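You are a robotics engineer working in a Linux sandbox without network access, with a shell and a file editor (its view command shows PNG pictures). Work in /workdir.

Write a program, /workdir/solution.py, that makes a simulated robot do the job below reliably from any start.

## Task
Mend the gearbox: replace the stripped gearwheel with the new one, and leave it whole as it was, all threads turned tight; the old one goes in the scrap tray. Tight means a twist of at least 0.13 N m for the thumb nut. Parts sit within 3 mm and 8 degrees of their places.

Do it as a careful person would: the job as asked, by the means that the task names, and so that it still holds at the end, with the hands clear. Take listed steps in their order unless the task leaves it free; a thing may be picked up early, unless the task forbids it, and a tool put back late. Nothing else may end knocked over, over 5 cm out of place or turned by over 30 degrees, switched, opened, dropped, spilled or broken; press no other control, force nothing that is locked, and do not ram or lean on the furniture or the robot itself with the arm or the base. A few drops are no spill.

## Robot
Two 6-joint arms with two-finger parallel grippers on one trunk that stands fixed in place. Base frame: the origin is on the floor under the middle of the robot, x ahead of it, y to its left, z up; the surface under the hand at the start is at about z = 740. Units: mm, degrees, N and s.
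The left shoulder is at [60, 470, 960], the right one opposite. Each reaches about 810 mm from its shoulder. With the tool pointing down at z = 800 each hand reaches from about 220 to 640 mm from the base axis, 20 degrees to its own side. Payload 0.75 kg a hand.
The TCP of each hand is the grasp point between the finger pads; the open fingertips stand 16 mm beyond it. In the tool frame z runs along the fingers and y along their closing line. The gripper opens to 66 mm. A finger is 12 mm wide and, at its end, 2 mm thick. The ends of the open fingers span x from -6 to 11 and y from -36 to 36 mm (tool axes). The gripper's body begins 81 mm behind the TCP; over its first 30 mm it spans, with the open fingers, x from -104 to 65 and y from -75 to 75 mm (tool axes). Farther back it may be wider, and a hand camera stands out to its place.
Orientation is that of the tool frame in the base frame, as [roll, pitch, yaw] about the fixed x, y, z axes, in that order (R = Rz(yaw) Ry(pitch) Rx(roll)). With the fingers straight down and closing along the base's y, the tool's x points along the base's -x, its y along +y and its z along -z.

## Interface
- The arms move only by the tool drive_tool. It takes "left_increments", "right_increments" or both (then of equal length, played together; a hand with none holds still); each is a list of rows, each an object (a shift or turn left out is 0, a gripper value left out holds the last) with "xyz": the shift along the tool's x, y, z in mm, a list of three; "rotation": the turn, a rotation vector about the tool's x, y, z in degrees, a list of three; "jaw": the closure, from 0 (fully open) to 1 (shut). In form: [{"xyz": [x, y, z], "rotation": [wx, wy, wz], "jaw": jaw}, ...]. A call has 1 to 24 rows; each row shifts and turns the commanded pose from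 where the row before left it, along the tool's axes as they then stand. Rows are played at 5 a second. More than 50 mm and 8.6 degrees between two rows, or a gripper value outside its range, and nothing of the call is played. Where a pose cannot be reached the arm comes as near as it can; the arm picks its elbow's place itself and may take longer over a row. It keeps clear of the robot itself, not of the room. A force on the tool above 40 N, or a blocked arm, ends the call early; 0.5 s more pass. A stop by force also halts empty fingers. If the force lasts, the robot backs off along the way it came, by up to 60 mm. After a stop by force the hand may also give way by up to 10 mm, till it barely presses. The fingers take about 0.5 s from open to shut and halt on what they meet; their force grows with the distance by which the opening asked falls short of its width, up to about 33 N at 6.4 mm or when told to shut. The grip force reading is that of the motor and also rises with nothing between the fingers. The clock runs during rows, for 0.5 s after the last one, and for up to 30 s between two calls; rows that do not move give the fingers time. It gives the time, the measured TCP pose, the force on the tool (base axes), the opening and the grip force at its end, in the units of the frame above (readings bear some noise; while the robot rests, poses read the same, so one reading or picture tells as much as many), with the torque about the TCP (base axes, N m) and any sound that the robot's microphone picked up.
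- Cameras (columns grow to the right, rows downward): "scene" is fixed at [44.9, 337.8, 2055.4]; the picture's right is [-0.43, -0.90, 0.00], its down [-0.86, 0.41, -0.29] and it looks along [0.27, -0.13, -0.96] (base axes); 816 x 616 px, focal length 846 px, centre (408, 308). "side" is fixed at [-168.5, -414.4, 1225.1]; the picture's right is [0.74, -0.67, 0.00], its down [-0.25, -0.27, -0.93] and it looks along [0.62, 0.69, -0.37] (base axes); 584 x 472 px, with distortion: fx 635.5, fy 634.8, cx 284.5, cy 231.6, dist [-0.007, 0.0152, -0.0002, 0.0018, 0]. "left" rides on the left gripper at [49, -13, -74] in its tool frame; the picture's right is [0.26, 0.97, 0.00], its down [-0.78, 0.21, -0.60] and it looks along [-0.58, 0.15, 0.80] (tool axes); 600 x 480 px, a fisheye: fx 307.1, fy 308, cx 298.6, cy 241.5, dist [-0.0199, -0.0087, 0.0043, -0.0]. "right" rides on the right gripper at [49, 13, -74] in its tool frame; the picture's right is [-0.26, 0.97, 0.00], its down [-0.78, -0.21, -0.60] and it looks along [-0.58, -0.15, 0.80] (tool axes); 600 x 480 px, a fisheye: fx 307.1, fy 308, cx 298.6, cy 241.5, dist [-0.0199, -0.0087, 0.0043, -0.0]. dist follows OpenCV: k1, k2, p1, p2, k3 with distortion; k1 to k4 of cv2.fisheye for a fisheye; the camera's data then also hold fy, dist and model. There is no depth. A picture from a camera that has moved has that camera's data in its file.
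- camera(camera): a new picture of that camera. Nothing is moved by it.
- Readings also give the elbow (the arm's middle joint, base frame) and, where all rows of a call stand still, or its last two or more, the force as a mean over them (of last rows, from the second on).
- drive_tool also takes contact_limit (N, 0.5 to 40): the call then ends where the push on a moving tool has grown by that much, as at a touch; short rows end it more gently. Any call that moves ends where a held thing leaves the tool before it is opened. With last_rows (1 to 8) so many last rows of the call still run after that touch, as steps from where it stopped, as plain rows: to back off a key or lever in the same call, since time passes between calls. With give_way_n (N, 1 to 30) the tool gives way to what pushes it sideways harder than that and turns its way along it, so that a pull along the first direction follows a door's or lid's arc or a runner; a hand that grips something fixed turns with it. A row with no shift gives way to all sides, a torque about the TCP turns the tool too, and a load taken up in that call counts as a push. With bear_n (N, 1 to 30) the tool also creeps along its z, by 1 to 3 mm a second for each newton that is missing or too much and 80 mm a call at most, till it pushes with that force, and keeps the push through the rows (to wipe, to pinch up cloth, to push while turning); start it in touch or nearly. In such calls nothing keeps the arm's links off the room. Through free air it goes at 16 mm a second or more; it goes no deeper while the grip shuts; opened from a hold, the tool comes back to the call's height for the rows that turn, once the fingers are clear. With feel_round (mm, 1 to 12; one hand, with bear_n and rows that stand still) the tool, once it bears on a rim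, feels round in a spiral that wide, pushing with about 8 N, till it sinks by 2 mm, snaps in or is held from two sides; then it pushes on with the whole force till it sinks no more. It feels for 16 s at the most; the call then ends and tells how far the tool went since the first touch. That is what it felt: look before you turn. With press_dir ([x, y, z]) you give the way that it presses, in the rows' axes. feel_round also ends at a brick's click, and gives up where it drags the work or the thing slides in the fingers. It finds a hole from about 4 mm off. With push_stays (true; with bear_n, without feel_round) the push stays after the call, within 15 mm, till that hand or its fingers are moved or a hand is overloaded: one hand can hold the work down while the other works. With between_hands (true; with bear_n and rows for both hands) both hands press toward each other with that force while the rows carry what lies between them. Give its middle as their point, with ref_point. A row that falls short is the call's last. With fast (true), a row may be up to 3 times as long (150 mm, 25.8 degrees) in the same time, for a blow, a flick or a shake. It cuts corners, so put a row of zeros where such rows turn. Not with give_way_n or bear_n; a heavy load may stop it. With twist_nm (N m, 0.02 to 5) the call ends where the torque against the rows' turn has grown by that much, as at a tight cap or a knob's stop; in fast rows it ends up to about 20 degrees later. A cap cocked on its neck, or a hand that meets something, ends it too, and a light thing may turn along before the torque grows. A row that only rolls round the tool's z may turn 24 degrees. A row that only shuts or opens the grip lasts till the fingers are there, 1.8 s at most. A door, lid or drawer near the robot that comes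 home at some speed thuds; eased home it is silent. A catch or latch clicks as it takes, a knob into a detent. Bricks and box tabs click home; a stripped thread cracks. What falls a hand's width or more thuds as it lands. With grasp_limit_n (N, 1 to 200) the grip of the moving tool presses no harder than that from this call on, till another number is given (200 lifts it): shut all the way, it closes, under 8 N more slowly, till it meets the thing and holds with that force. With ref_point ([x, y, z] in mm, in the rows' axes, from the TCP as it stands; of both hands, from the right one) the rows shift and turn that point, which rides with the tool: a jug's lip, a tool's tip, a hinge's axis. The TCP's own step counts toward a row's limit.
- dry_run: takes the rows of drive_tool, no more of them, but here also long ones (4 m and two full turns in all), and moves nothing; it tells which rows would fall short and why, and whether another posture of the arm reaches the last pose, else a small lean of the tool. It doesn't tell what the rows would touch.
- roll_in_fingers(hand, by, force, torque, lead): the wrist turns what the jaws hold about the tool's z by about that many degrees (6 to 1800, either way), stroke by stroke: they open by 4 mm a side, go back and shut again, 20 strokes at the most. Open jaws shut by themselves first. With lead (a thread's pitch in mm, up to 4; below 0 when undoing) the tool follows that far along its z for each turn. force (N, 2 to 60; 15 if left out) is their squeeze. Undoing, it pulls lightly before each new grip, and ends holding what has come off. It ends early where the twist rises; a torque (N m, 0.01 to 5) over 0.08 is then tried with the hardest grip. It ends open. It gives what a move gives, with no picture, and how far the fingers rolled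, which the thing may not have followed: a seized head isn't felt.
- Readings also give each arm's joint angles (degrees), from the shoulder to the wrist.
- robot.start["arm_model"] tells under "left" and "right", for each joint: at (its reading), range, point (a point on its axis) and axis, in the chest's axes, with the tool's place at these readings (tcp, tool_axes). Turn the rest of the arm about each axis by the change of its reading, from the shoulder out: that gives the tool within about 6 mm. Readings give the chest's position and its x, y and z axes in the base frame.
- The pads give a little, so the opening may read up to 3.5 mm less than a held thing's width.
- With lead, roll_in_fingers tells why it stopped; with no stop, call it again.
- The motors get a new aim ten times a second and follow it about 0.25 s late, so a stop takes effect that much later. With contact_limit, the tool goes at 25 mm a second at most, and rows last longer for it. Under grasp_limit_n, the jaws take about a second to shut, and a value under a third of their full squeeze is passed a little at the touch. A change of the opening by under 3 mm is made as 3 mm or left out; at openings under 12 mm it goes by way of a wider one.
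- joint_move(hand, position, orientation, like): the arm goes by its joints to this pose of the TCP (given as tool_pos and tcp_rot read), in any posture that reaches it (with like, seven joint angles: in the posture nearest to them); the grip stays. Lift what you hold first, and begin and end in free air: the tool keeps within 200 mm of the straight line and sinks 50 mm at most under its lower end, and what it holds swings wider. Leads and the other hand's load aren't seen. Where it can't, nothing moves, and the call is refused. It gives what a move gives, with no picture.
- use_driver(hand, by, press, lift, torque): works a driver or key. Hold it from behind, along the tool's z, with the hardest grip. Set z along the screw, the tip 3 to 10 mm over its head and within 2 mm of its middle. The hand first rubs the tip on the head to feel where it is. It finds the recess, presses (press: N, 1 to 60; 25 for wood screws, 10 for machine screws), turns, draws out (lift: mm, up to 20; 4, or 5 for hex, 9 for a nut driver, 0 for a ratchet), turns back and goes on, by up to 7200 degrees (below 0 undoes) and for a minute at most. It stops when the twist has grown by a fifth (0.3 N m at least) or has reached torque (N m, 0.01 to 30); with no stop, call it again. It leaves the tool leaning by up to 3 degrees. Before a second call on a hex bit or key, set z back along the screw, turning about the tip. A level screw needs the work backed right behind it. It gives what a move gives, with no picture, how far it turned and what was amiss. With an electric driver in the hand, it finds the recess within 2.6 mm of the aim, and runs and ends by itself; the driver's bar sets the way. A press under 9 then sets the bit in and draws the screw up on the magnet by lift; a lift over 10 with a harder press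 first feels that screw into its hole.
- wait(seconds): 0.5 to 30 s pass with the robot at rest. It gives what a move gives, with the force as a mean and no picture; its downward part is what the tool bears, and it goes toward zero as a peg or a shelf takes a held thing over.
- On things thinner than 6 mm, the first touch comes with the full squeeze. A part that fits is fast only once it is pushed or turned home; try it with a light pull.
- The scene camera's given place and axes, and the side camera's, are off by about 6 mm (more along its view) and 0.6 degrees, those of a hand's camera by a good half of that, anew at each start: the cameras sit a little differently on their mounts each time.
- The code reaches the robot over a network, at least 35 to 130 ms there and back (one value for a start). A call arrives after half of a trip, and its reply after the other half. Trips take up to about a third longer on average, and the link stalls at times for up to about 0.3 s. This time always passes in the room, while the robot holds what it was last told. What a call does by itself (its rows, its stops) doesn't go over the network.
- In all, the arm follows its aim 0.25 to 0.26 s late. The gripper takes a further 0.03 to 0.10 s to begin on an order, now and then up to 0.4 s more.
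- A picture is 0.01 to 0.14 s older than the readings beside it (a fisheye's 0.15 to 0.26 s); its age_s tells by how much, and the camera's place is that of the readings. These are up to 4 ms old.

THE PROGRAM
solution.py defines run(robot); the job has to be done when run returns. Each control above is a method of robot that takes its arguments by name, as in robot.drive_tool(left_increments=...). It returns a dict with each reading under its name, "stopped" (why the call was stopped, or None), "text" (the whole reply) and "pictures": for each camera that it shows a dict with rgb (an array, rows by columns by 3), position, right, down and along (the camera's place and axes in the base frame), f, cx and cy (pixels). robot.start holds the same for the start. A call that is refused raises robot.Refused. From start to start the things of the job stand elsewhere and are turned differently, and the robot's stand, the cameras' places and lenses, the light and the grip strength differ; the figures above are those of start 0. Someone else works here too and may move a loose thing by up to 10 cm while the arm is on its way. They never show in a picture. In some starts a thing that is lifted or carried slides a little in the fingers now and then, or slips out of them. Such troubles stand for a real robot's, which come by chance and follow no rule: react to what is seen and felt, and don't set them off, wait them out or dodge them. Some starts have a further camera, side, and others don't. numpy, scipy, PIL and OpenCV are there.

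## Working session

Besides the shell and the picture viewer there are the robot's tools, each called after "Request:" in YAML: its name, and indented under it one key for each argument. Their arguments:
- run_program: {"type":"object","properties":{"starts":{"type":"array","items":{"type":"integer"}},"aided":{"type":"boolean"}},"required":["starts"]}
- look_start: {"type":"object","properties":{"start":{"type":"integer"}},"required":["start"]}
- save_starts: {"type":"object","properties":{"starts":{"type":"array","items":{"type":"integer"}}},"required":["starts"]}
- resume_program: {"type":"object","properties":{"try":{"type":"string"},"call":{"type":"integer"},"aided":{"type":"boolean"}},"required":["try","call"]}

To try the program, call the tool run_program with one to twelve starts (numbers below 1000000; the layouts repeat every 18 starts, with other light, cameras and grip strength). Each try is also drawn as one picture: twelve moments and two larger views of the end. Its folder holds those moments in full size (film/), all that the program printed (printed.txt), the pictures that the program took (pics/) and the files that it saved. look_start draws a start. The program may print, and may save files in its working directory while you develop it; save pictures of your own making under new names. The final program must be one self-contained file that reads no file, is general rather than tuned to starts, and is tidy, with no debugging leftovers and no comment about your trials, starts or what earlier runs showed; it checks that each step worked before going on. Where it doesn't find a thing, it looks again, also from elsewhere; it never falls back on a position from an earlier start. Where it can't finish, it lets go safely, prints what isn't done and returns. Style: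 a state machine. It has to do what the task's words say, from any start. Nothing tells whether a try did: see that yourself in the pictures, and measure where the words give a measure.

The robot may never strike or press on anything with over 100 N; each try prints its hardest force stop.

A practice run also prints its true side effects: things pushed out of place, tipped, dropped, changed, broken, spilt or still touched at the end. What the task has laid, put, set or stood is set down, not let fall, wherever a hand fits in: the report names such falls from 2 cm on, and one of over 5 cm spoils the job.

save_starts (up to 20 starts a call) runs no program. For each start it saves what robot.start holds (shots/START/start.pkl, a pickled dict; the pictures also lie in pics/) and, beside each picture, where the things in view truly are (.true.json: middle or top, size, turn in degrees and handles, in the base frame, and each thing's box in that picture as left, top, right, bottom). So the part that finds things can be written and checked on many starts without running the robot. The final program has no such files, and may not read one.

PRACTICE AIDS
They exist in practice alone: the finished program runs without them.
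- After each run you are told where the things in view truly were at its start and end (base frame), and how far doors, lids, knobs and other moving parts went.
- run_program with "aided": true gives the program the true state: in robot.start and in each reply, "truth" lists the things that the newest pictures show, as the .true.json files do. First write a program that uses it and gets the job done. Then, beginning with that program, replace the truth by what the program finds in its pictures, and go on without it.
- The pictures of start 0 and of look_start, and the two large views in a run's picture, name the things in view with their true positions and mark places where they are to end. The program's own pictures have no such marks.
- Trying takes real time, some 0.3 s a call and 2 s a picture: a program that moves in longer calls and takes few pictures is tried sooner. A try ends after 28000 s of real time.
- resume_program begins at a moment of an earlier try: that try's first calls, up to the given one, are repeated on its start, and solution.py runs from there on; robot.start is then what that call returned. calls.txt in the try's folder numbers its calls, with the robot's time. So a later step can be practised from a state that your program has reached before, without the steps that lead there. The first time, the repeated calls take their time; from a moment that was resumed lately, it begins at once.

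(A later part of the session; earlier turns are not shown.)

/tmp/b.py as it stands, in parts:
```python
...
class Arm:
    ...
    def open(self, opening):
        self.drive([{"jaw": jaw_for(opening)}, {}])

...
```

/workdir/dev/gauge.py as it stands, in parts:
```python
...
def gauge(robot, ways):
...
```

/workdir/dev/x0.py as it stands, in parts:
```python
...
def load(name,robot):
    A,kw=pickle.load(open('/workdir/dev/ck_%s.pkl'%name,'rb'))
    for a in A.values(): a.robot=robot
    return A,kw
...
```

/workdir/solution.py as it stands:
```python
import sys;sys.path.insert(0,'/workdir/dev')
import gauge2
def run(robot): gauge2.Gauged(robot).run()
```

Request:
run_program:
  starts: [193,194,197,198,200,202,203,204,205,206,208,209]
  aided: true

```text
start 193: the program ran to its end; ended at 1250 s after 845 calls; force stops 0; side effects: none; picture: runs/075_start193/film.png
truly, at the start (base frame, mm): gearbox bed middle [386.0, -7.0, 799.0], turned -121.0 degrees; idler gear middle [395.0, 7.0, 809.0], turned -121.0 degrees; gearwheel middle [422.0, 206.0, 757.0], turned 141.0 degrees; bearing bar middle [386.0, -7.0, 831.0], turned -121.0 degrees; thumb nut middle [418.0, 46.0, 843.0], turned -121.0 degrees; thumb nut middle [354.0, -61.0, 843.0], turned -121.0 degrees; stripped gearwheel middle [377.0, -22.0, 817.0], turned -121.0 degrees; scrap top [395.0, -168.0, 753.0], turned 6.0 degrees; scrap tray middle [395.0, -168.0, 760.0], turned 6.0 degrees; gearbox work board middle [421.0, -18.0, 744.0], turned -91.0 degrees
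truly, at the end (base frame, mm): gearbox bed middle [378.0, 71.0, 799.0], turned -126.0 degrees; idler gear middle [388.0, 85.0, 809.0], turned -126.0 degrees; gearwheel middle [368.0, 57.0, 817.0], turned -46.0 degrees; bearing bar middle [377.0, 71.0, 831.0], turned -126.0 degrees; thumb nut middle [414.0, 122.0, 843.0], turned -147.0 degrees; thumb nut middle [341.0, 21.0, 843.0], turned 170.0 degrees; stripped gearwheel middle [394.0, -168.0, 761.0], turned -139.0 degrees; scrap top [396.0, -169.0, 753.0], turned 6.0 degrees; gearbox work board middle [422.0, -20.0, 744.0], turned -91.0 degrees; scrap tray middle [396.0, -169.0, 760.0], turned 6.0 degrees; blue club t-shirt middle [464.0, -465.0, 775.0], its own corners (two of the hem, then the upper outer ends) [[489.0, -525.0, 741.0], [441.0, -474.0, 741.0], [475.0, -359.0, 741.0], [503.0, -440.0, 741.0]], the middle of its top edge [486.0, -449.0, 817.0], 17% lying open; gearbox leaflet middle [684.0, 8.0, 873.0], turned -83.0 degrees
gauged [0.22, 0.24]

start 194: the program ran to its end; ended at 1381 s after 990 calls; force stops 0; side effects: none; picture: runs/075_start194/film.png
truly, at the start (base frame, mm): gearbox bed middle [368.0, 118.0, 799.0], turned -82.0 degrees; idler gear middle [366.0, 135.0, 809.0], turned -82.0 degrees; gearwheel middle [478.0, 288.0, 757.0], turned 34.0 degrees; bearing bar middle [368.0, 118.0, 831.0], turned -82.0 degrees; thumb nut middle [360.0, 180.0, 843.0], turned -82.0 degrees; thumb nut middle [376.0, 57.0, 843.0], turned -82.0 degrees; stripped gearwheel middle [370.0, 102.0, 817.0], turned -82.0 degrees; scrap top [500.0, -20.0, 753.0], turned -113.0 degrees; gearbox work board middle [416.0, 57.0, 744.0], turned -88.0 degrees; scrap tray middle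 [500.0, -20.0, 760.0], turned -113.0 degrees
truly, at the end (base frame, mm): gearbox bed middle [359.0, 131.0, 799.0], turned -90.0 degrees; idler gear middle [359.0, 148.0, 809.0], turned -90.0 degrees; gearwheel middle [359.0, 114.0, 817.0], turned 130.0 degrees; bearing bar middle [359.0, 131.0, 831.0], turned -90.0 degrees; thumb nut middle [359.0, 193.0, 843.0], turned 23.0 degrees; thumb nut middle [359.0, 69.0, 843.0], turned 68.0 degrees; stripped gearwheel middle [493.0, -32.0, 761.0], turned -154.0 degrees; scrap top [502.0, -26.0, 753.0], turned -112.0 degrees; gearbox work board middle [417.0, 56.0, 744.0], turned -88.0 degrees; scrap tray middle [502.0, -26.0, 760.0], turned -112.0 degrees; blue club t-shirt middle [564.0, -465.0, 775.0], its own corners (two of the hem, then the upper outer ends) [[589.0, -524.0, 741.0], [541.0, -474.0, 741.0], [575.0, -359.0, 741.0], [603.0, -440.0, 741.0]], the middle of its top edge [586.0, -449.0, 817.0], 17% lying open; gearbox leaflet middle [801.0, 23.0, 873.0], turned -84.0 degrees
While screwing the thumb nuts tight: the gearbox is not where it was.
While screwing the thumb nuts tight: the left arm was stopped: stopped in row 4 (left hand): the held thing left the tool; the commanded pose is now the measured one.
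While screwing the thumb nuts tight: the left arm was stopped: stopped in row 5 (left hand): the held thing left the tool; the commanded pose is now the measured one.
gauged [0.22, 0.24]

start 197: the program ran to its end; ended at 1023 s after 706 calls; force stops 0; side effects: none; picture: runs/075_start197/film.png
truly, at the start (base frame, mm): gearbox bed middle [326.0, 200.0, 799.0], turned -86.0 degrees; idler gear middle [325.0, 217.0, 809.0], turned -86.0 degrees; gearwheel middle [436.0, 254.0, 757.0], turned -82.0 degrees; bearing bar middle [326.0, 200.0, 831.0], turned -86.0 degrees; thumb nut middle [322.0, 262.0, 843.0], turned -86.0 degrees; thumb nut middle [330.0, 138.0, 843.0], turned -86.0 degrees; stripped gearwheel middle [327.0, 183.0, 817.0], turned -86.0 degrees; scrap top [457.0, -46.0, 753.0], turned -12.0 degrees; gearbox work board middle [395.0, 67.0, 744.0], turned -88.0 degrees; scrap tray middle [457.0, -46.0, 760.0], turned -12.0 degrees; gearbox leaflet middle [684.0, 144.0, 873.0], turned -101.0 degrees
truly, at the end (base frame, mm): gearbox bed middle [321.0, 203.0, 799.0], turned -89.0 degrees; idler gear middle [321.0, 220.0, 809.0], turned -89.0 degrees; gearwheel middle [322.0, 186.0, 817.0], turned -70.0 degrees; bearing bar middle [321.0, 204.0, 831.0], turned -89.0 degrees; thumb nut middle [320.0, 265.0, 843.0], turned -45.0 degrees; thumb nut middle [323.0, 141.0, 843.0], turned -154.0 degrees; stripped gearwheel middle [451.0, -38.0, 761.0], turned -64.0 degrees; scrap top [457.0, -47.0, 753.0], turned -12.0 degrees; gearbox work board middle [395.0, 66.0, 744.0], turned -88.0 degrees; scrap tray middle [457.0, -47.0, 760.0], turned -12.0 degrees; blue club t-shirt middle [464.0, -465.0, 775.0], its own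 corners (two of the hem, then the upper outer ends) [[488.0, -525.0, 741.0], [441.0, -474.0, 741.0], [475.0, -359.0, 741.0], [503.0, -440.0, 741.0]], the middle of its top edge [486.0, -449.0, 817.0], 17% lying open; gearbox leaflet middle [684.0, 144.0, 873.0], turned -101.0 degrees
gauged [0.23, 0.28]

start 198: the program ran to its end; ended at 1173 s after 840 calls; force stops 0; side effects: none; picture: runs/075_start198/film.png
truly, at the start (base frame, mm): gearbox bed middle [357.0, 122.0, 799.0], turned -65.0 degrees; idler gear middle [350.0, 137.0, 809.0], turned -65.0 degrees; gearwheel middle [414.0, 327.0, 757.0], turned 135.0 degrees; bearing bar middle [357.0, 122.0, 831.0], turned -65.0 degrees; thumb nut middle [330.0, 178.0, 843.0], turned -65.0 degrees; thumb nut middle [383.0, 66.0, 843.0], turned -65.0 degrees; stripped gearwheel middle [364.0, 106.0, 817.0], turned -65.0 degrees; scrap top [445.0, -42.0, 753.0], turned 149.0 degrees; scrap tray middle [445.0, -42.0, 760.0], turned 149.0 degrees; gearbox work board middle [388.0, 107.0, 744.0], turned -81.0 degrees; gearbox leaflet middle [704.0, 207.0, 873.0], turned -97.0 degrees
truly, at the end (base frame, mm): gearbox bed middle [346.0, 137.0, 799.0], turned -72.0 degrees; idler gear middle [341.0, 153.0, 809.0], turned -72.0 degrees; gearwheel middle [351.0, 121.0, 817.0], turned 159.0 degrees; bearing bar middle [346.0, 138.0, 831.0], turned -72.0 degrees; thumb nut middle [327.0, 196.0, 843.0], turned -2.0 degrees; thumb nut middle [365.0, 78.0, 843.0], turned 41.0 degrees; stripped gearwheel middle [437.0, -31.0, 761.0], turned -68.0 degrees; scrap top [445.0, -42.0, 753.0], turned 149.0 degrees; gearbox work board middle [388.0, 107.0, 744.0], turned -81.0 degrees; scrap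 tray middle [445.0, -42.0, 760.0], turned 149.0 degrees; blue club t-shirt middle [514.0, -415.0, 775.0], its own corners (two of the hem, then the upper outer ends) [[538.0, -475.0, 741.0], [491.0, -424.0, 741.0], [525.0, -309.0, 741.0], [553.0, -390.0, 741.0]], the middle of its top edge [536.0, -399.0, 817.0], 17% lying open; gearbox leaflet middle [704.0, 207.0, 873.0], turned -97.0 degrees
gauged [0.27, 0.27]

start 200: the program ran to its end; ended at 1231 s after 856 calls; force stops 0; side effects: none; picture: runs/075_start200/film.png
truly, at the start (base frame, mm): gearbox bed middle [351.0, 24.0, 799.0], turned -75.0 degrees; idler gear middle [346.0, 41.0, 809.0], turned -75.0 degrees; gearwheel middle [490.0, 142.0, 757.0], turned -158.0 degrees; bearing bar middle [351.0, 24.0, 831.0], turned -75.0 degrees; thumb nut middle [334.0, 84.0, 843.0], turned -75.0 degrees; thumb nut middle [367.0, -35.0, 843.0], turned -75.0 degrees; stripped gearwheel middle [355.0, 8.0, 817.0], turned -75.0 degrees; scrap top [417.0, -156.0, 753.0], turned -91.0 degrees; scrap tray middle [417.0, -156.0, 760.0], turned -91.0 degrees; gearbox work board middle [381.0, 13.0, 744.0], turned -91.0 degrees; gearbox leaflet middle [665.0, 92.0, 873.0], turned -95.0 degrees; blue club t-shirt middle [464.0, -465.0, 775.0], its own corners (two of the hem, then the upper outer ends) [[489.0, -525.0, 741.0], [441.0, -474.0, 741.0], [475.0, -359.0, 741.0], [503.0, -440.0, 741.0]], the middle of its top edge [486.0, -449.0, 817.0], 17% lying open
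truly, at the end (base frame, mm): gearbox bed middle [322.0, 73.0, 799.0], turned -87.0 degrees; idler gear middle [322.0, 90.0, 809.0], turned -87.0 degrees; gearwheel middle [323.0, 56.0, 817.0], turned -144.0 degrees; bearing bar middle [322.0, 73.0, 831.0], turned -87.0 degrees; thumb nut middle [319.0, 135.0, 843.0], turned -44.0 degrees; thumb nut middle [326.0, 11.0, 843.0], turned -16.0 degrees; stripped gearwheel middle [419.0, -157.0, 761.0], turned -100.0 degrees; scrap top [420.0, -157.0, 753.0], turned -91.0 degrees; gearbox work board middle [381.0, 14.0, 744.0], turned -91.0 degrees; scrap tray middle [420.0, -157.0, 760.0], turned -91.0 degrees; blue club t-shirt middle [464.0, -465.0, 775.0], its own corners (two of the hem, then the upper outer ends) [[489.0, -525.0, 741.0], [441.0, -474.0, 741.0], [475.0, -359.0, 741.0], [503.0, -440.0, 741.0]], the middle of its top edge [486.0, -449.0, 817.0], 17% lying open; gearbox leaflet middle [665.0, 92.0, 873.0], turned -95.0 degrees
While fitting the new gearwheel: the new gearwheel is not where it was.
gauged [0.29, 0.26]

start 202: the program ran to its end; ended at 1055 s after 696 calls; force stops 0; side effects: none; picture: runs/075_start202/film.png
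truly, at the start (base frame, mm): gearbox bed middle [390.0, 69.0, 799.0], turned -71.0 degrees; idler gear middle [385.0, 85.0, 809.0], turned -71.0 degrees; gearwheel middle [512.0, 254.0, 757.0], turned -129.0 degrees; bearing bar middle [390.0, 69.0, 831.0], turned -71.0 degrees; thumb nut middle [371.0, 128.0, 843.0], turned -71.0 degrees; thumb nut middle [410.0, 10.0, 843.0], turned -71.0 degrees; stripped gearwheel middle [396.0, 53.0, 817.0], turned -71.0 degrees; scrap top [479.0, -106.0, 753.0], turned -83.0 degrees; scrap tray middle [479.0, -106.0, 760.0], turned -83.0 degrees; gearbox work board middle [419.0, 56.0, 744.0], turned -83.0 degrees
truly, at the end (base frame, mm): gearbox bed middle [354.0, 104.0, 799.0], turned -79.0 degrees; idler gear middle [351.0, 120.0, 809.0], turned -79.0 degrees; gearwheel middle [357.0, 87.0, 817.0], turned -115.0 degrees; bearing bar middle [354.0, 104.0, 831.0], turned -79.0 degrees; thumb nut middle [343.0, 164.0, 843.0], turned -8.0 degrees; thumb nut middle [366.0, 43.0, 843.0], turned -57.0 degrees; stripped gearwheel middle [476.0, -106.0, 761.0], turned -124.0 degrees; scrap top [479.0, -106.0, 753.0], turned -83.0 degrees; gearbox work board middle [419.0, 56.0, 744.0], turned -83.0 degrees; scrap tray middle [479.0, -106.0, 760.0], turned -83.0 degrees; blue club t-shirt middle [564.0, -465.0, 775.0], its own corners (two of the hem, then the upper outer ends) [[588.0, -525.0, 741.0], [541.0, -474.0, 741.0], [575.0, -359.0, 741.0], [603.0, -440.0, 741.0]], the middle of its top edge [586.0, -449.0, 817.0], 17% lying open; gearbox leaflet middle [769.0, 40.0, 873.0], turned -72.0 degrees
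gauged [0.28, 0.25]

start 203: the program ran to its end; ended at 1267 s after 813 calls; force stops 0; side effects: none; picture: runs/075_start203/film.png
truly, at the start (base frame, mm): gearbox bed middle [422.0, 57.0, 799.0], turned -128.0 degrees; idler gear middle [433.0, 71.0, 809.0], turned -128.0 degrees; gearwheel middle [489.0, 255.0, 757.0], turned -156.0 degrees; bearing bar middle [422.0, 57.0, 831.0], turned -128.0 degrees; thumb nut middle [460.0, 107.0, 843.0], turned -128.0 degrees; thumb nut middle [385.0, 8.0, 843.0], turned -128.0 degrees; stripped gearwheel middle [412.0, 44.0, 817.0], turned -128.0 degrees; scrap top [472.0, -118.0, 753.0], turned -108.0 degrees; gearbox work board middle [402.0, 26.0, 744.0], turned -90.0 degrees; scrap tray middle [472.0, -118.0, 760.0], turned -108.0 degrees; gearbox leaflet middle [653.0, 168.0, 873.0], turned -90.0 degrees
truly, at the end (base frame, mm): gearbox bed middle [410.0, 70.0, 799.0], turned -128.0 degrees; idler gear middle [420.0, 84.0, 809.0], turned -128.0 degrees; gearwheel middle [399.0, 57.0, 817.0], turned -105.0 degrees; bearing bar middle [410.0, 70.0, 831.0], turned -128.0 degrees; thumb nut middle [448.0, 119.0, 843.0], turned 77.0 degrees; thumb nut middle [371.0, 21.0, 843.0], turned 179.0 degrees; stripped gearwheel middle [470.0, -115.0, 761.0], turned -167.0 degrees; scrap top [473.0, -119.0, 753.0], turned -108.0 degrees; gearbox work board middle [403.0, 25.0, 744.0], turned -90.0 degrees; scrap tray middle [473.0, -119.0, 760.0], turned -108.0 degrees; blue club t-shirt middle [464.0, -465.0, 775.0], its own corners (two of the hem, then the upper outer ends) [[488.0, -525.0, 741.0], [441.0, -474.0, 741.0], [475.0, -359.0, 741.0], [503.0, -440.0, 741.0]], the middle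 of its top edge [486.0, -449.0, 817.0], 17% lying open; gearbox leaflet middle [653.0, 168.0, 873.0], turned -90.0 degrees
While taking the bearing bar off: the left arm was stopped: stopped in row 9 (left hand): the held thing left the tool; the commanded pose is now the measured one.
gauged [0.26, 0.25]

start 204: the program ran to its end; ended at 1351 s after 996 calls; force stops 0; side effects: none; picture: runs/075_start204/film.png
truly, at the start (base frame, mm): gearbox bed middle [466.0, 35.0, 799.0], turned -96.0 degrees; idler gear middle [467.0, 52.0, 809.0], turned -96.0 degrees; gearwheel middle [356.0, 112.0, 757.0], turned -20.0 degrees; bearing bar middle [466.0, 35.0, 831.0], turned -96.0 degrees; thumb nut middle [472.0, 97.0, 843.0], turned -96.0 degrees; thumb nut middle [459.0, -26.0, 843.0], turned -96.0 degrees; stripped gearwheel middle [464.0, 18.0, 817.0], turned -96.0 degrees; scrap top [442.0, -119.0, 753.0], turned -114.0 degrees; scrap tray middle [442.0, -119.0, 760.0], turned -114.0 degrees; gearbox work board middle [426.0, 32.0, 744.0], turned -98.0 degrees
truly, at the end (base frame, mm): gearbox bed middle [403.0, 86.0, 799.0], turned -125.0 degrees; idler gear middle [412.0, 100.0, 809.0], turned -125.0 degrees; gearwheel middle [393.0, 72.0, 817.0], turned -76.0 degrees; bearing bar middle [403.0, 85.0, 831.0], turned -125.0 degrees; thumb nut middle [438.0, 136.0, 843.0], turned -12.0 degrees; thumb nut middle [367.0, 35.0, 843.0], turned -150.0 degrees; stripped gearwheel middle [441.0, -120.0, 761.0], turned -142.0 degrees; scrap top [443.0, -119.0, 753.0], turned -114.0 degrees; gearbox work board middle [427.0, 32.0, 744.0], turned -98.0 degrees; scrap tray middle [443.0, -119.0, 760.0], turned -114.0 degrees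; blue club t-shirt middle [564.0, -465.0, 775.0], its own corners (two of the hem, then the upper outer ends) [[588.0, -525.0, 741.0], [541.0, -474.0, 741.0], [575.0, -359.0, 741.0], [603.0, -440.0, 741.0]], the middle of its top edge [586.0, -449.0, 817.0], 17% lying open; gearbox leaflet middle [781.0, 115.0, 873.0], turned -99.0 degrees
While screwing the thumb nuts tight: the left thumb nut does not get tight.
gauged [0.23, 0.24]

start 205: the program ran to its end; ended at 1074 s after 724 calls; force stops 0; side effects: none; picture: runs/075_start205/film.png
truly, at the start (base frame, mm): gearbox bed middle [347.0, 99.0, 799.0], turned -55.0 degrees; idler gear middle [337.0, 112.0, 809.0], turned -55.0 degrees; gearwheel middle [501.0, 230.0, 757.0], turned -21.0 degrees; bearing bar middle [347.0, 99.0, 831.0], turned -55.0 degrees; thumb nut middle [311.0, 149.0, 843.0], turned -55.0 degrees; thumb nut middle [383.0, 48.0, 843.0], turned -55.0 degrees; stripped gearwheel middle [357.0, 85.0, 817.0], turned -55.0 degrees; scrap top [341.0, -84.0, 753.0], turned 92.0 degrees; scrap tray middle [341.0, -84.0, 760.0], turned 92.0 degrees; gearbox work board middle [352.0, 70.0, 744.0], turned -101.0 degrees; gearbox leaflet middle [696.0, 15.0, 873.0], turned -96.0 degrees
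truly, at the end (base frame, mm): gearbox bed middle [346.0, 107.0, 799.0], turned -59.0 degrees; idler gear middle [337.0, 122.0, 809.0], turned -59.0 degrees; gearwheel middle [355.0, 93.0, 817.0], turned 25.0 degrees; bearing bar middle [346.0, 108.0, 831.0], turned -59.0 degrees; thumb nut middle [314.0, 161.0, 843.0], turned 6.0 degrees; thumb nut middle [378.0, 54.0, 843.0], turned -34.0 degrees; stripped gearwheel middle [336.0, -74.0, 761.0], turned -65.0 degrees; scrap top [341.0, -85.0, 753.0], turned 92.0 degrees; gearbox work board middle [353.0, 70.0, 744.0], turned -101.0 degrees; scrap tray middle [341.0, -85.0, 760.0], turned 92.0 degrees; blue club t-shirt middle [464.0, -465.0, 775.0], its own corners (two of the hem, then the upper outer ends) [[488.0, -525.0, 741.0], [441.0, -474.0, 741.0], [475.0, -359.0, 741.0], [503.0, -440.0, 741.0]], the middle of its top edge [486.0, -449.0, 817.0], 17% lying open; gearbox leaflet middle [696.0, 15.0, 873.0], turned -96.0 degrees
gauged [0.24, 0.26]

start 206: the program ran to its end; ended at 1193 s after 810 calls; force stops 0; side effects: none; picture: runs/075_start206/film.png
truly, at the start (base frame, mm): gearbox bed middle [427.0, 67.0, 799.0], turned -89.0 degrees; idler gear middle [427.0, 84.0, 809.0], turned -89.0 degrees; gearwheel middle [412.0, 219.0, 757.0], turned -49.0 degrees; bearing bar middle [427.0, 67.0, 831.0], turned -89.0 degrees; thumb nut middle [426.0, 129.0, 843.0], turned -89.0 degrees; thumb nut middle [429.0, 5.0, 843.0], turned -89.0 degrees; stripped gearwheel middle [428.0, 50.0, 817.0], turned -89.0 degrees; scrap top [472.0, -93.0, 753.0], turned 166.0 degrees; scrap tray middle [472.0, -93.0, 760.0], turned 166.0 degrees; gearbox work board middle [430.0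, 40.0, 744.0], turned -92.0 degrees
truly, at the end (base frame, mm): gearbox bed middle [371.0, 98.0, 799.0], turned -85.0 degrees; idler gear middle [370.0, 115.0, 809.0], turned -85.0 degrees; gearwheel middle [372.0, 81.0, 817.0], turned 143.0 degrees; bearing bar middle [371.0, 98.0, 831.0], turned -85.0 degrees; thumb nut middle [366.0, 160.0, 843.0], turned -153.0 degrees; thumb nut middle [376.0, 36.0, 843.0], turned 165.0 degrees; stripped gearwheel middle [472.0, -97.0, 761.0], turned -148.0 degrees; scrap top [472.0, -93.0, 753.0], turned 166.0 degrees; gearbox work board middle [430.0, 40.0, 744.0], turned -92.0 degrees; scrap tray middle [472.0, -93.0, 760.0], turned 166.0 degrees; blue club t-shirt middle [514.0, -415.0, 775.0], its own corners (two of the hem, then the upper outer ends) [[538.0, -475.0, 741.0], [491.0, -424.0, 741.0], [525.0, -309.0, 741.0], [553.0, -390.0, 741.0]], the middle of its top edge [536.0, -399.0, 817.0], 17% lying open; gearbox leaflet middle [722.0, 84.0, 873.0], turned -83.0 degrees
While fitting the new gearwheel: the new gearwheel is not where it was.
gauged [0.22, 0.22]

start 208: the program ran to its end; ended at 1204 s after 849 calls; force stops 0; side effects: none; picture: runs/075_start208/film.png
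truly, at the start (base frame, mm): gearbox bed middle [412.0, 81.0, 799.0], turned -68.0 degrees; idler gear middle [406.0, 96.0, 809.0], turned -68.0 degrees; gearwheel middle [543.0, 60.0, 757.0], turned -173.0 degrees; bearing bar middle [412.0, 81.0, 831.0], turned -68.0 degrees; thumb nut middle [389.0, 138.0, 843.0], turned -68.0 degrees; thumb nut middle [435.0, 23.0, 843.0], turned -68.0 degrees; stripped gearwheel middle [419.0, 65.0, 817.0], turned -68.0 degrees; scrap top [448.0, -94.0, 753.0], turned 33.0 degrees; scrap tray middle [448.0, -94.0, 760.0], turned 33.0 degrees; gearbox work board middle [431.0, 48.0, 744.0], turned -95.0 degrees; blue club t-shirt middle [514.0, -415.0, 775.0], its own corners (two of the hem, then the upper outer ends) [[539.0, -474.0, 741.0], [491.0, -424.0, 741.0], [525.0, -309.0, 741.0], [553.0, -390.0, 741.0]], the middle of its top edge [536.0, -399.0, 817.0], 17% lying open
truly, at the end (base frame, mm): gearbox bed middle [380.0, 98.0, 799.0], turned -103.0 degrees; idler gear middle [383.0, 114.0, 809.0], turned -103.0 degrees; gearwheel middle [376.0, 81.0, 817.0], turned -175.0 degrees; bearing bar middle [379.0, 98.0, 831.0], turned -103.0 degrees; thumb nut middle [393.0, 158.0, 843.0], turned 144.0 degrees; thumb nut middle [366.0, 37.0, 843.0], turned -125.0 degrees; stripped gearwheel middle [447.0, -95.0, 761.0], turned -128.0 degrees; scrap top [449.0, -95.0, 753.0], turned 33.0 degrees; gearbox work board middle [432.0, 46.0, 744.0], turned -95.0 degrees; scrap tray middle [449.0, -95.0, 760.0], turned 33.0 degrees; blue club t-shirt middle [514.0, -415.0, 775.0], its own corners (two of the hem, then the upper outer ends) [[539.0, -474.0, 741.0], [491.0, -424.0, 741.0], [525.0, -309.0, 741.0], [553.0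, -390.0, 741.0]], the middle of its top edge [536.0, -399.0, 817.0], 17% lying open; gearbox leaflet middle [765.0, 44.0, 873.0], turned -86.0 degrees
gauged [0.23, 0.23]

start 209: the program ran to its end; ended at 1025 s after 663 calls; force stops 0; side effects: none; picture: runs/075_start209/film.png
truly, at the start (base frame, mm): gearbox bed middle [407.0, 74.0, 799.0], turned -104.0 degrees; idler gear middle [411.0, 91.0, 809.0], turned -104.0 degrees; gearwheel middle [510.0, 122.0, 757.0], turned -79.0 degrees; bearing bar middle [406.0, 74.0, 831.0], turned -104.0 degrees; thumb nut middle [422.0, 134.0, 843.0], turned -104.0 degrees; thumb nut middle [391.0, 14.0, 843.0], turned -104.0 degrees; stripped gearwheel middle [402.0, 58.0, 817.0], turned -104.0 degrees; scrap top [459.0, -111.0, 753.0], turned -93.0 degrees; scrap tray middle [459.0, -111.0, 760.0], turned -93.0 degrees; gearbox work board middle [428.0, 59.0, 744.0], turned -93.0 degrees; blue club t-shirt middle [514.0, -415.0, 775.0], its own corners (two of the hem, then the upper outer ends) [[538.0, -475.0, 741.0], [491.0, -424.0, 741.0], [525.0, -309.0, 741.0], [553.0, -390.0, 741.0]], the middle of its top edge [536.0, -399.0, 817.0], 17% lying open
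truly, at the end (base frame, mm): gearbox bed middle [384.0, 80.0, 799.0], turned -112.0 degrees; idler gear middle [390.0, 96.0, 809.0], turned -112.0 degrees; gearwheel middle [377.0, 64.0, 817.0], turned -90.0 degrees; bearing bar middle [384.0, 80.0, 831.0], turned -112.0 degrees; thumb nut middle [407.0, 138.0, 843.0], turned 166.0 degrees; thumb nut middle [361.0, 22.0, 843.0], turned 37.0 degrees; stripped gearwheel middle [456.0, -111.0, 761.0], turned -131.0 degrees; scrap top [460.0, -111.0, 753.0], turned -93.0 degrees; gearbox work board middle [428.0, 59.0, 744.0], turned -93.0 degrees; scrap tray middle [460.0, -111.0, 760.0], turned -93.0 degrees; blue club t-shirt middle [514.0, -415.0, 775.0], its own corners (two of the hem, then the upper outer ends) [[538.0, -475.0, 741.0], [491.0, -424.0, 741.0], [525.0, -309.0, 741.0], [553.0, -390.0, 741.0]], the middle of its top edge [536.0, -399.0, 817.0], 17% lying open; gearbox leaflet middle [763.0, 60.0, 873.0], turned -95.0 degrees
GAUGE trouble the fingers have missed the right thumb nut
gauged [0.27]
```

```bash
cd /workdir; cp dev/cand_075.py solution.py; python dev/t47.py 075
```

```text
193 left  printed 0.22  seat at 26.5 deg  slope 0.0081  friction 0.055  undo twist 0.213  k 0.135 end 66 rms 0.023
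193 right printed 0.24  seat at 38.0 deg  slope 0.0042  friction 0.052  undo twist 0.159  k 0.106 end 63 rms 0.016
194 left  printed 0.22  seat at 37.0 deg  slope 0.0072  friction 0.090  undo twist 0.266  k 0.138 end 45 rms 0.030
194 right printed 0.24  seat at 38.0 deg  slope 0.0065  friction 0.055  undo twist 0.249  k 0.139 end 43 rms 0.019
197 left  printed 0.23  seat at 25.0 deg  slope 0.0090  friction 0.088  undo twist 0.224  k 0.131 end 95 rms 0.026
197 right printed 0.28  seat at 34.0 deg  slope 0.0065  friction 0.042  undo twist 0.220  k 0.140 end 82 rms 0.037
198 left  printed 0.27  seat at 25.0 deg  slope 0.0086  friction 0.053  undo twist 0.214  k 0.134 end 90 rms 0.036
198 right printed 0.27  seat at 38.0 deg  slope 0.0070  friction 0.051  undo twist 0.266  k 0.129 end 95 rms 0.026
200 left  printed 0.29  seat at 36.0 deg  slope 0.0050  friction 0.060  undo twist 0.181  k 0.133 end 88 rms 0.036
200 right printed 0.26  seat at 29.0 deg  slope 0.0063  friction 0.086  undo twist 0.181  k 0.136 end 85 rms 0.016
202 left  printed 0.28  seat at 32.5 deg  slope 0.0061  friction 0.057  undo twist 0.199  k 0.140 end 90 rms 0.024
202 right printed 0.25  seat at 29.5 deg  slope 0.0071  friction 0.050  undo twist 0.209  k 0.139 end 96 rms 0.022
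203 left  printed 0.26  seat at 38.0 deg  slope 0.0055  friction 0.049  undo twist 0.210  k 0.138 end 82 rms 0.019
203 right printed 0.25  seat at 40.5 deg  slope 0.0039  friction 0.068  undo twist 0.156  k 0.125 end 82 rms 0.020
204 left  printed 0.23  seat at 34.5 deg  slope 0.0071  friction 0.042  undo twist 0.246  k 0.136 end 56 rms 0.019
204 right printed 0.24  seat at 27.0 deg  slope 0.0056  friction 0.061  undo twist 0.150  k 0.133 end 73 rms 0.073
205 left  printed 0.24  seat at 38.0 deg  slope 0.0056  friction 0.049  undo twist 0.213  k 0.125 end 95 rms 0.017
205 right printed 0.26  seat at 34.0 deg  slope 0.0057  friction 0.058  undo twist 0.195  k 0.129 end 87 rms 0.017
206 left  printed 0.22  seat at 31.5 deg  slope 0.0046  friction 0.070  undo twist 0.144  k 0.134 end 97 rms 0.016
206 right printed 0.22  seat at 39.0 deg  slope 0.0045  friction 0.045  undo twist 0.176  k 0.137 end 75 rms 0.030
208 left  printed 0.23  seat at 31.0 deg  slope 0.0055  friction 0.057  undo twist 0.170  k 0.138 end 89 rms 0.022
208 right printed 0.23  seat at 41.0 deg  slope 0.0039  friction 0.060  undo twist 0.160  k 0.137 end 78 rms 0.020
209 left  printed 0.27  seat at 35.0 deg  slope 0.0030  friction 0.031  undo twist 0.105  k 0.071 end 79 rms 0.016
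mean [2.48100e-01 3.38261e+01 5.90000e-03 5.78000e-02 1.96100e-01] 
sd [2.0900e-02 4.8446e+00 1.5000e-03 1.4300e-02 3.9900e-02] 
min [2.153e-01 2.500e+01 3.000e-03 3.140e-02 1.054e-01]
```

View /tmp/a.png

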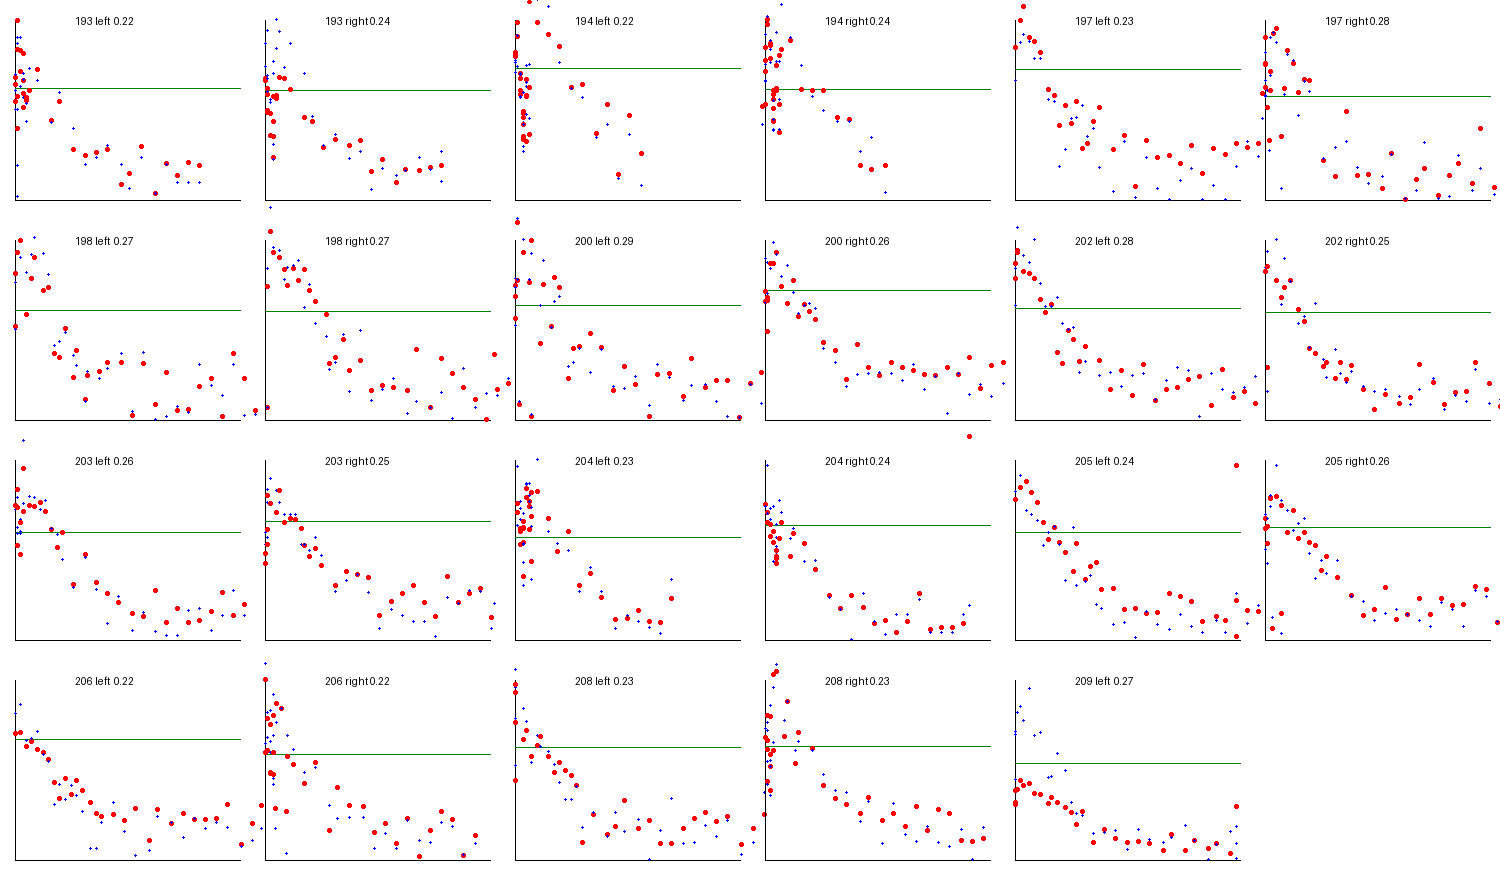

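```bash
cd /workdir; python - <<'EOF'
import json,glob,numpy as np
for f in sorted(glob.glob('runs/07[345]_*/gauge.json')):
    R=json.load(open(f))
    if not R: continue
    l,t=np.array(R[0]['samples']).T;k=l@t/(l@l);res=t-k*l
    print(f[5:17],len(l),'k %.3f'%k,'max lag %.1f min %.1f'%(l.max(),l.min()),'worst res %.2f'%np.abs(res).max(),'sd %.3f'%res.std())
EOF
sed -n '/    def mount(/,/^    def [a-z]/p;/    def make_way(/,/^    def [a-z]/p' dev/p7_job.py; awk '$2>700' runs/075_start194/calls.txt | awk '{printf "%s:%s:%s ", $1,$2,substr($4,1,1)} END{print ""}' | fold -w 220 | head -22
```

```text
073_start199 51 k 0.130 max lag 2.2 min -0.1 worst res 0.10 sd 0.034
073_start200 51 k 0.136 max lag 2.2 min 0.0 worst res 0.07 sd 0.029
073_start201 92 k 0.140 max lag 2.0 min 0.0 worst res 0.08 sd 0.030
073_start202 44 k 0.141 max lag 2.0 min 0.0 worst res 0.09 sd 0.035
073_start203 74 k 0.129 max lag 2.2 min 0.0 worst res 0.09 sd 0.031
073_start204 97 k 0.128 max lag 2.2 min 0.2 worst res 0.10 sd 0.034
073_start205 104 k 0.129 max lag 2.2 min -0.2 worst res 0.09 sd 0.032
073_start206 55 k 0.139 max lag 2.0 min -0.0 worst res 0.10 sd 0.033
073_start207 170 k 0.131 max lag 2.1 min -0.0 worst res 0.11 sd 0.036
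073_start208 92 k 0.130 max lag 2.3 min -0.0 worst res 0.08 sd 0.033
073_start209 45 k 0.133 max lag 2.2 min 0.2 worst res 0.08 sd 0.034
073_start210 121 k 0.127 max lag 2.2 min -0.1 worst res 0.09 sd 0.030
074_start187 112 k 0.142 max lag 2.7 min 0.0 worst res 0.11 sd 0.035
074_start188 137 k 0.141 max lag 2.4 min -0.1 worst res 0.11 sd 0.035
074_start190 281 k 0.148 max lag 3.0 min 0.0 worst res 0.10 sd 0.036
074_start191 143 k 0.147 max lag 2.5 min 0.1 worst res 0.11 sd 0.031
074_start193 199 k 0.137 max lag 2.2 min -0.0 worst res 0.09 sd 0.032
074_start194 115 k 0.139 max lag 2.3 min 0.0 worst res 0.09 sd 0.036
074_start196 217 k 0.139 max lag 2.6 min -0.1 worst res 0.09 sd 0.033
074_start198 318 k 0.146 max lag 3.2 min -0.5 worst res 0.11 sd 0.039
074_start200 171 k 0.144 max lag 2.9 min -0.0 worst res 0.10 sd 0.032
074_start203 140 k 0.145 max lag 2.7 min -0.1 worst res 0.08 sd 0.031
074_start204 170 k 0.138 max lag 2.2 min 0.0 worst res 0.10 sd 0.033
074_start205 152 k 0.137 max lag 3.2 min -0.0 worst res 0.10 sd 0.037
075_start193 146 k 0.136 max lag 2.4 min 0.1 worst res 0.08 sd 0.031
075_start194 241 k 0.138 max lag 2.5 min 0.0 worst res 0.10 sd 0.035
075_start197 65 k 0.144 max lag 2.7 min -0.0 worst res 0.08 sd 0.030
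075_start198 193 k 0.130 max lag 2.9 min -0.2 worst res 0.09 sd 0.034
075_start200 168 k 0.134 max lag 2.8 min -0.0 worst res 0.11 sd 0.034
075_start202 53 k 0.137 max lag 2.7 min 0.1 worst res 0.10 sd 0.035
075_start203 97 k 0.138 max lag 2.6 min -0.0 worst res 0.12 sd 0.030
075_start204 243 k 0.134 max lag 2.3 min -0.1 worst res 0.09 sd 0.032
075_start205 91 k 0.130 max lag 2.6 min -0.2 worst res 0.09 sd 0.034
075_start206 104 k 0.136 max lag 2.2 min -0.2 worst res 0.11 sd 0.036
075_start208 130 k 0.138 max lag 2.2 min -0.1 worst res 0.08 sd 0.031
075_start209 59 k 0.145 max lag 2.6 min 0.0 worst res 0.11 sd 0.033
    def make_way(self, arm):
        self.rest(self.other(arm))

    # ---- looking

    def scene_pictures(self):
    def mount(self, arm, part):
        """Finds the tips of the pins with the part in the hand, slides it down on them and lets go."""
        tip = apply(self.box, (part.x, 0, part.guide_top))
        seat = self.seat_of(part)
        choices = []
        for yaw in self.yaws_for(arm, part, seat):
            pose = carried_level(part.in_hand, seat[:3, 3], yaw)
            reversed_ends = not part.round and (pose @ part.in_hand)[:3, 0] @ seat[:3, 0] < 0
            choices.append((self.awkwardness(arm, pose, part.width + 10, part) + 40 * reversed_ends, yaw))
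        yaw = min(choices)[1]

        def holding(height, aside=(0, 0, 0)):
            point = apply(self.box, (part.x, 0, height)) + aside
            if part.round:
                return carried_level(part.in_hand, point, yaw)
            poses = [frame(self.box[:3, :3] @ rot_z(end), point) @ inv(part.in_hand) for end in (0, 180)]
            return min(poses, key=lambda pose: abs(wrap(yaw_of(pose) - yaw)))

        def above_tip():
            """The height of the part's highest hole over the tips."""
            holes = [(0, 0, 0)] if part.round else [(-STUD_X, 0, 0), (STUD_X, 0, 0)]
            P = apply(inv(self.box) @ arm.pose @ part.in_hand, holes)  # dev
            note("      holes", P.ravel())
            return apply(inv(self.box) @ arm.pose @ part.in_hand, holes)[:, 2].max() - part.guide_top

        beside = pointing_down(yaw) @ (0, 24, 0) * (not part.round)
        self.travel(arm, holding(STUD_TOP + 30, beside))
        self.check_hold(arm, self.fix(arm))
        for attempt in range(10):
            arm.move(holding(part.guide_top + 5, beside))
            if not self.check_hold(arm, self.fix(arm)):
                raise Trouble(f"the {part.name} sits askew in the fingers")
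            search = rot_z(137.5 * attempt) @ (0.35 * np.sqrt(max(0, attempt - 2)), 0, 0)
            drift = arm.drift(tip)
            arm.move(holding(part.guide_top, 4 * drift + search), step=10)
            arm.settle(holding(part.guide_top, 3.5 * drift + search), 0.7, 8, drift, 3 if part.round else 0.3)
            b = above_tip(), gap(holding(part.guide_top, 3.5 * drift + search), arm.pose)  # dev
            arm.dip(above_tip() + 5)
            self.check_hold(arm)
            note("PROBE", attempt, b, above_tip())
            if above_tip() < -2.4:
                break
            arm.move(holding(part.guide_top + 5), step=5, learn=False)
        else:
            raise Trouble(f"the {part.name} does not find its place")
        arm.move(holding(part.seat + part.thread - 2), step=3, learn=False)
        self.check_hold(arm)
        note("   seated", above_tip() + part.guide_top - part.seat - part.thread)
        if above_tip() + part.guide_top > part.seat + part.thread + 4:
            raise Trouble(f"the {part.name} sticks above its seat")
        part.pose = arm.pose @ part.in_hand
        part.slipped_on()
        self.let_go(arm, part, 10)
        self.look_on_pins(self.fix(arm), part)
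        if not part.in_place:
            raise Trouble(f"the {part.name} does not sit in its place")

    def look_on_pins(self, picture, part):
395:700.7:d 396:702.1:d 397:706.2:d 398:706.3:c 399:708.5:d 400:709.5:d 401:710.6:d 402:711.6:d 403:712.6:d 404:713.6:d 405:714.6:d 406:715.6:d 407:716.6:d 408:717.6:d 409:718.6:d 410:719.6:d 411:720.6:d 412:721.7:d 413:
722.7:d 414:723.7:d 415:724.7:d 416:725.7:d 417:726.7:d 418:727.7:d 419:728.7:d 420:729.7:d 421:730.7:d 422:731.8:d 423:732.8:d 424:733.8:d 425:734.8:d 426:735.8:d 427:736.6:d 428:737.8:d 429:741.8:d 430:741.9:c 431:743.
9:d 432:745.4:d 433:747.0:d 434:748.1:d 435:749.1:d 436:750.1:d 437:751.1:d 438:752.1:d 439:753.1:d 440:754.1:d 441:755.2:d 442:756.2:d 443:757.2:d 444:758.2:d 445:759.2:d 446:760.2:d 447:761.2:d 448:762.2:d 449:763.2:d 
450:764.2:d 451:765.2:d 452:766.2:d 453:767.2:d 454:768.3:d 455:769.1:d 456:770.3:d 457:771.9:d 458:772.0:c 459:773.6:d 460:774.7:d 461:775.7:d 462:776.7:d 463:777.7:d 464:778.7:d 465:779.8:d 466:780.8:d 467:781.8:d 468:
782.8:d 469:783.8:d 470:784.8:d 471:785.8:d 472:786.8:d 473:787.9:d 474:788.9:d 475:789.9:d 476:790.7:d 477:791.9:d 478:793.3:d 479:793.4:c 480:795.3:d 481:797.0:d 482:798.2:d 483:799.3:d 484:800.3:d 485:801.3:d 486:802.
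3:d 487:803.3:d 488:804.3:d 489:805.3:d 490:806.3:d 491:807.3:d 492:808.4:d 493:809.4:d 494:810.4:d 495:811.4:d 496:812.4:d 497:813.4:d 498:814.4:d 499:815.2:d 500:816.4:d 501:817.9:d 502:818.0:c 503:819.6:d 504:820.8:d 
505:823.4:d 506:824.2:d 507:825.2:d 508:826.6:d 509:828.6:d 510:828.8:c 511:835.7:d 512:837.1:d 513:838.5:d 514:838.6:c 515:841.1:d 516:841.2:c 517:842.9:d 518:843.9:d 519:844.7:d 520:845.7:d 521:848.3:d 522:848.4:c 523:
850.5:d 524:851.8:d 525:852.8:d 526:853.8:d 527:854.8:d 528:855.8:d 529:856.9:d 530:857.9:d 531:858.9:d 532:859.9:d 533:860.9:d 534:861.9:d 535:862.9:d 536:863.9:d 537:864.9:d 538:865.9:d 539:866.9:d 540:867.9:d 541:868.
8:d 542:870.0:d 543:871.4:d 544:871.5:c 545:873.4:d 546:875.0:d 547:876.2:d 548:877.2:d 549:878.2:d 550:879.2:d 551:880.2:d 552:881.3:d 553:882.3:d 554:883.3:d 555:884.4:d 556:885.2:d 557:886.4:d 558:888.4:d 559:892.7:d 
560:892.8:c 561:897.8:d 562:899.8:d 563:899.9:c 564:902.1:d 565:902.3:c 566:904.5:d 567:906.2:d 568:908.2:d 569:910.2:d 570:910.3:c 571:912.0:d 572:912.1:c 573:914.7:d 574:920.3:d 575:922.9:d 576:923.0:c 577:924.9:d 578:
925.0:c 579:926.7:d 580:928.3:d 581:929.8:d 582:931.4:d 583:932.8:d 584:934.2:d 585:935.6:d 586:937.0:d 587:938.7:d 588:940.9:d 589:941.0:c 590:943.1:d 591:943.2:c 592:944.2:d 593:945.3:d 594:947.3:d 595:947.4:c 596:950.
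9:d 597:951.0:c 598:957.3:d 599:958.9:d 600:960.3:d 601:960.4:c 602:963.0:d 603:963.0:c 604:965.1:d 605:966.9:d 606:971.1:d 607:972.0:d 608:973.4:d 609:977.4:d 610:977.5:c 611:979.7:d 612:983.9:d 613:984.7:d 614:985.9:d 
615:990.0:d 616:990.1:c 617:992.1:d 618:993.7:d 619:997.9:d 620:998.7:d 621:999.9:d 622:1003.9:d 623:1004.0:c 624:1006.1:d 625:1010.3:d 626:1011.1:d 627:1012.4:d 628:1016.4:d 629:1016.5:c 630:1018.8:d 631:1020.4:d 632:10
24.6:d 633:1025.4:d 634:1026.6:d 635:1030.7:d 636:1030.8:c 637:1032.6:d 638:1034.1:d 639:1035.7:d 640:1039.9:d 641:1040.7:d 642:1041.9:d 643:1045.9:d 644:1046.0:c 645:1048.0:d 646:1049.6:d 647:1051.2:d 648:1052.5:d 649:1
053.5:d 650:1054.5:d 651:1055.5:d 652:1056.5:d 653:1057.5:d 654:1058.5:d 655:1059.5:d 656:1060.5:d 657:1061.5:d 658:1062.5:d 659:1063.6:d 660:1064.6:d 661:1065.6:d 662:1066.6:d 663:1067.6:d 664:1068.6:d 665:1069.6:d 666:
1070.6:d 667:1071.4:d 668:1072.6:d 669:1073.7:d 670:1073.8:c 671:1075.4:d 672:1076.4:d 673:1077.4:d 674:1078.4:d 675:1079.5:d 676:1080.5:d 677:1081.5:d 678:1082.5:d 679:1083.5:d 680:1084.5:d 681:1085.5:d 682:1086.5:d 683
:1087.6:d 684:1088.6:d 685:1089.6:d 686:1090.6:d 687:1091.6:d 688:1092.5:d 689:1093.6:d 690:1095.0:d 691:1095.1:c 692:1096.7:d 693:1097.7:d 694:1098.7:d 695:1099.7:d 696:1100.7:d 697:1101.7:d 698:1102.7:d 699:1103.7:d 70
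0:1104.7:d 701:1105.7:d 702:1106.8:d 703:1107.8:d 704:1108.8:d 705:1109.8:d 706:1110.8:d 707:1111.8:d 708:1112.8:d 709:1114.5:d 710:1115.4:j 711:1116.2:d 712:1117.4:d 713:1118.2:d 714:1119.2:d 715:1122.9:d 716:1123.0:c 7
17:1129.3:d 718:1130.9:d 719:1132.3:d 720:1132.4:c 721:1135.0:d 722:1135.1:c 723:1137.0:d 724:1138.7:d 725:1139.7:d 726:1140.5:d 727:1141.7:d 728:1144.3:d 729:1144.4:c 730:1146.5:d 731:1147.7:d 732:1148.7:d 733:1149.7:d 
734:1150.7:d 735:1151.8:d 736:1152.8:d 737:1153.8:d 738:1154.8:d 739:1155.8:d 740:1156.8:d 741:1157.8:d 742:1158.8:d 743:1159.8:d 744:1160.9:d 745:1161.9:d 746:1162.9:d 747:1164.0:d 748:1165.9:d 749:1166.7:j 750:1167.5:d
 751:1168.7:d 752:1169.5:d 753:1170.5:d 754:1174.2:d 755:1174.3:c 756:1180.8:d 757:1182.4:d 758:1183.8:d 759:1183.9:c 760:1186.4:d 761:1186.6:c 762:1188.2:d 763:1189.4:d 764:1190.4:d 765:1191.2:d 766:1192.4:d 767:1195.0:
d 768:1195.2:c 769:1197.2:d 770:1198.4:d 771:1199.5:d 772:1200.5:d 773:1201.5:d 774:1202.5:d 775:1203.5:d 776:1204.5:d 777:1205.5:d 778:1206.5:d 779:1207.5:d 780:1208.5:d 781:1209.5:d 782:1210.5:d 783:1211.5:d 784:1212.6
```

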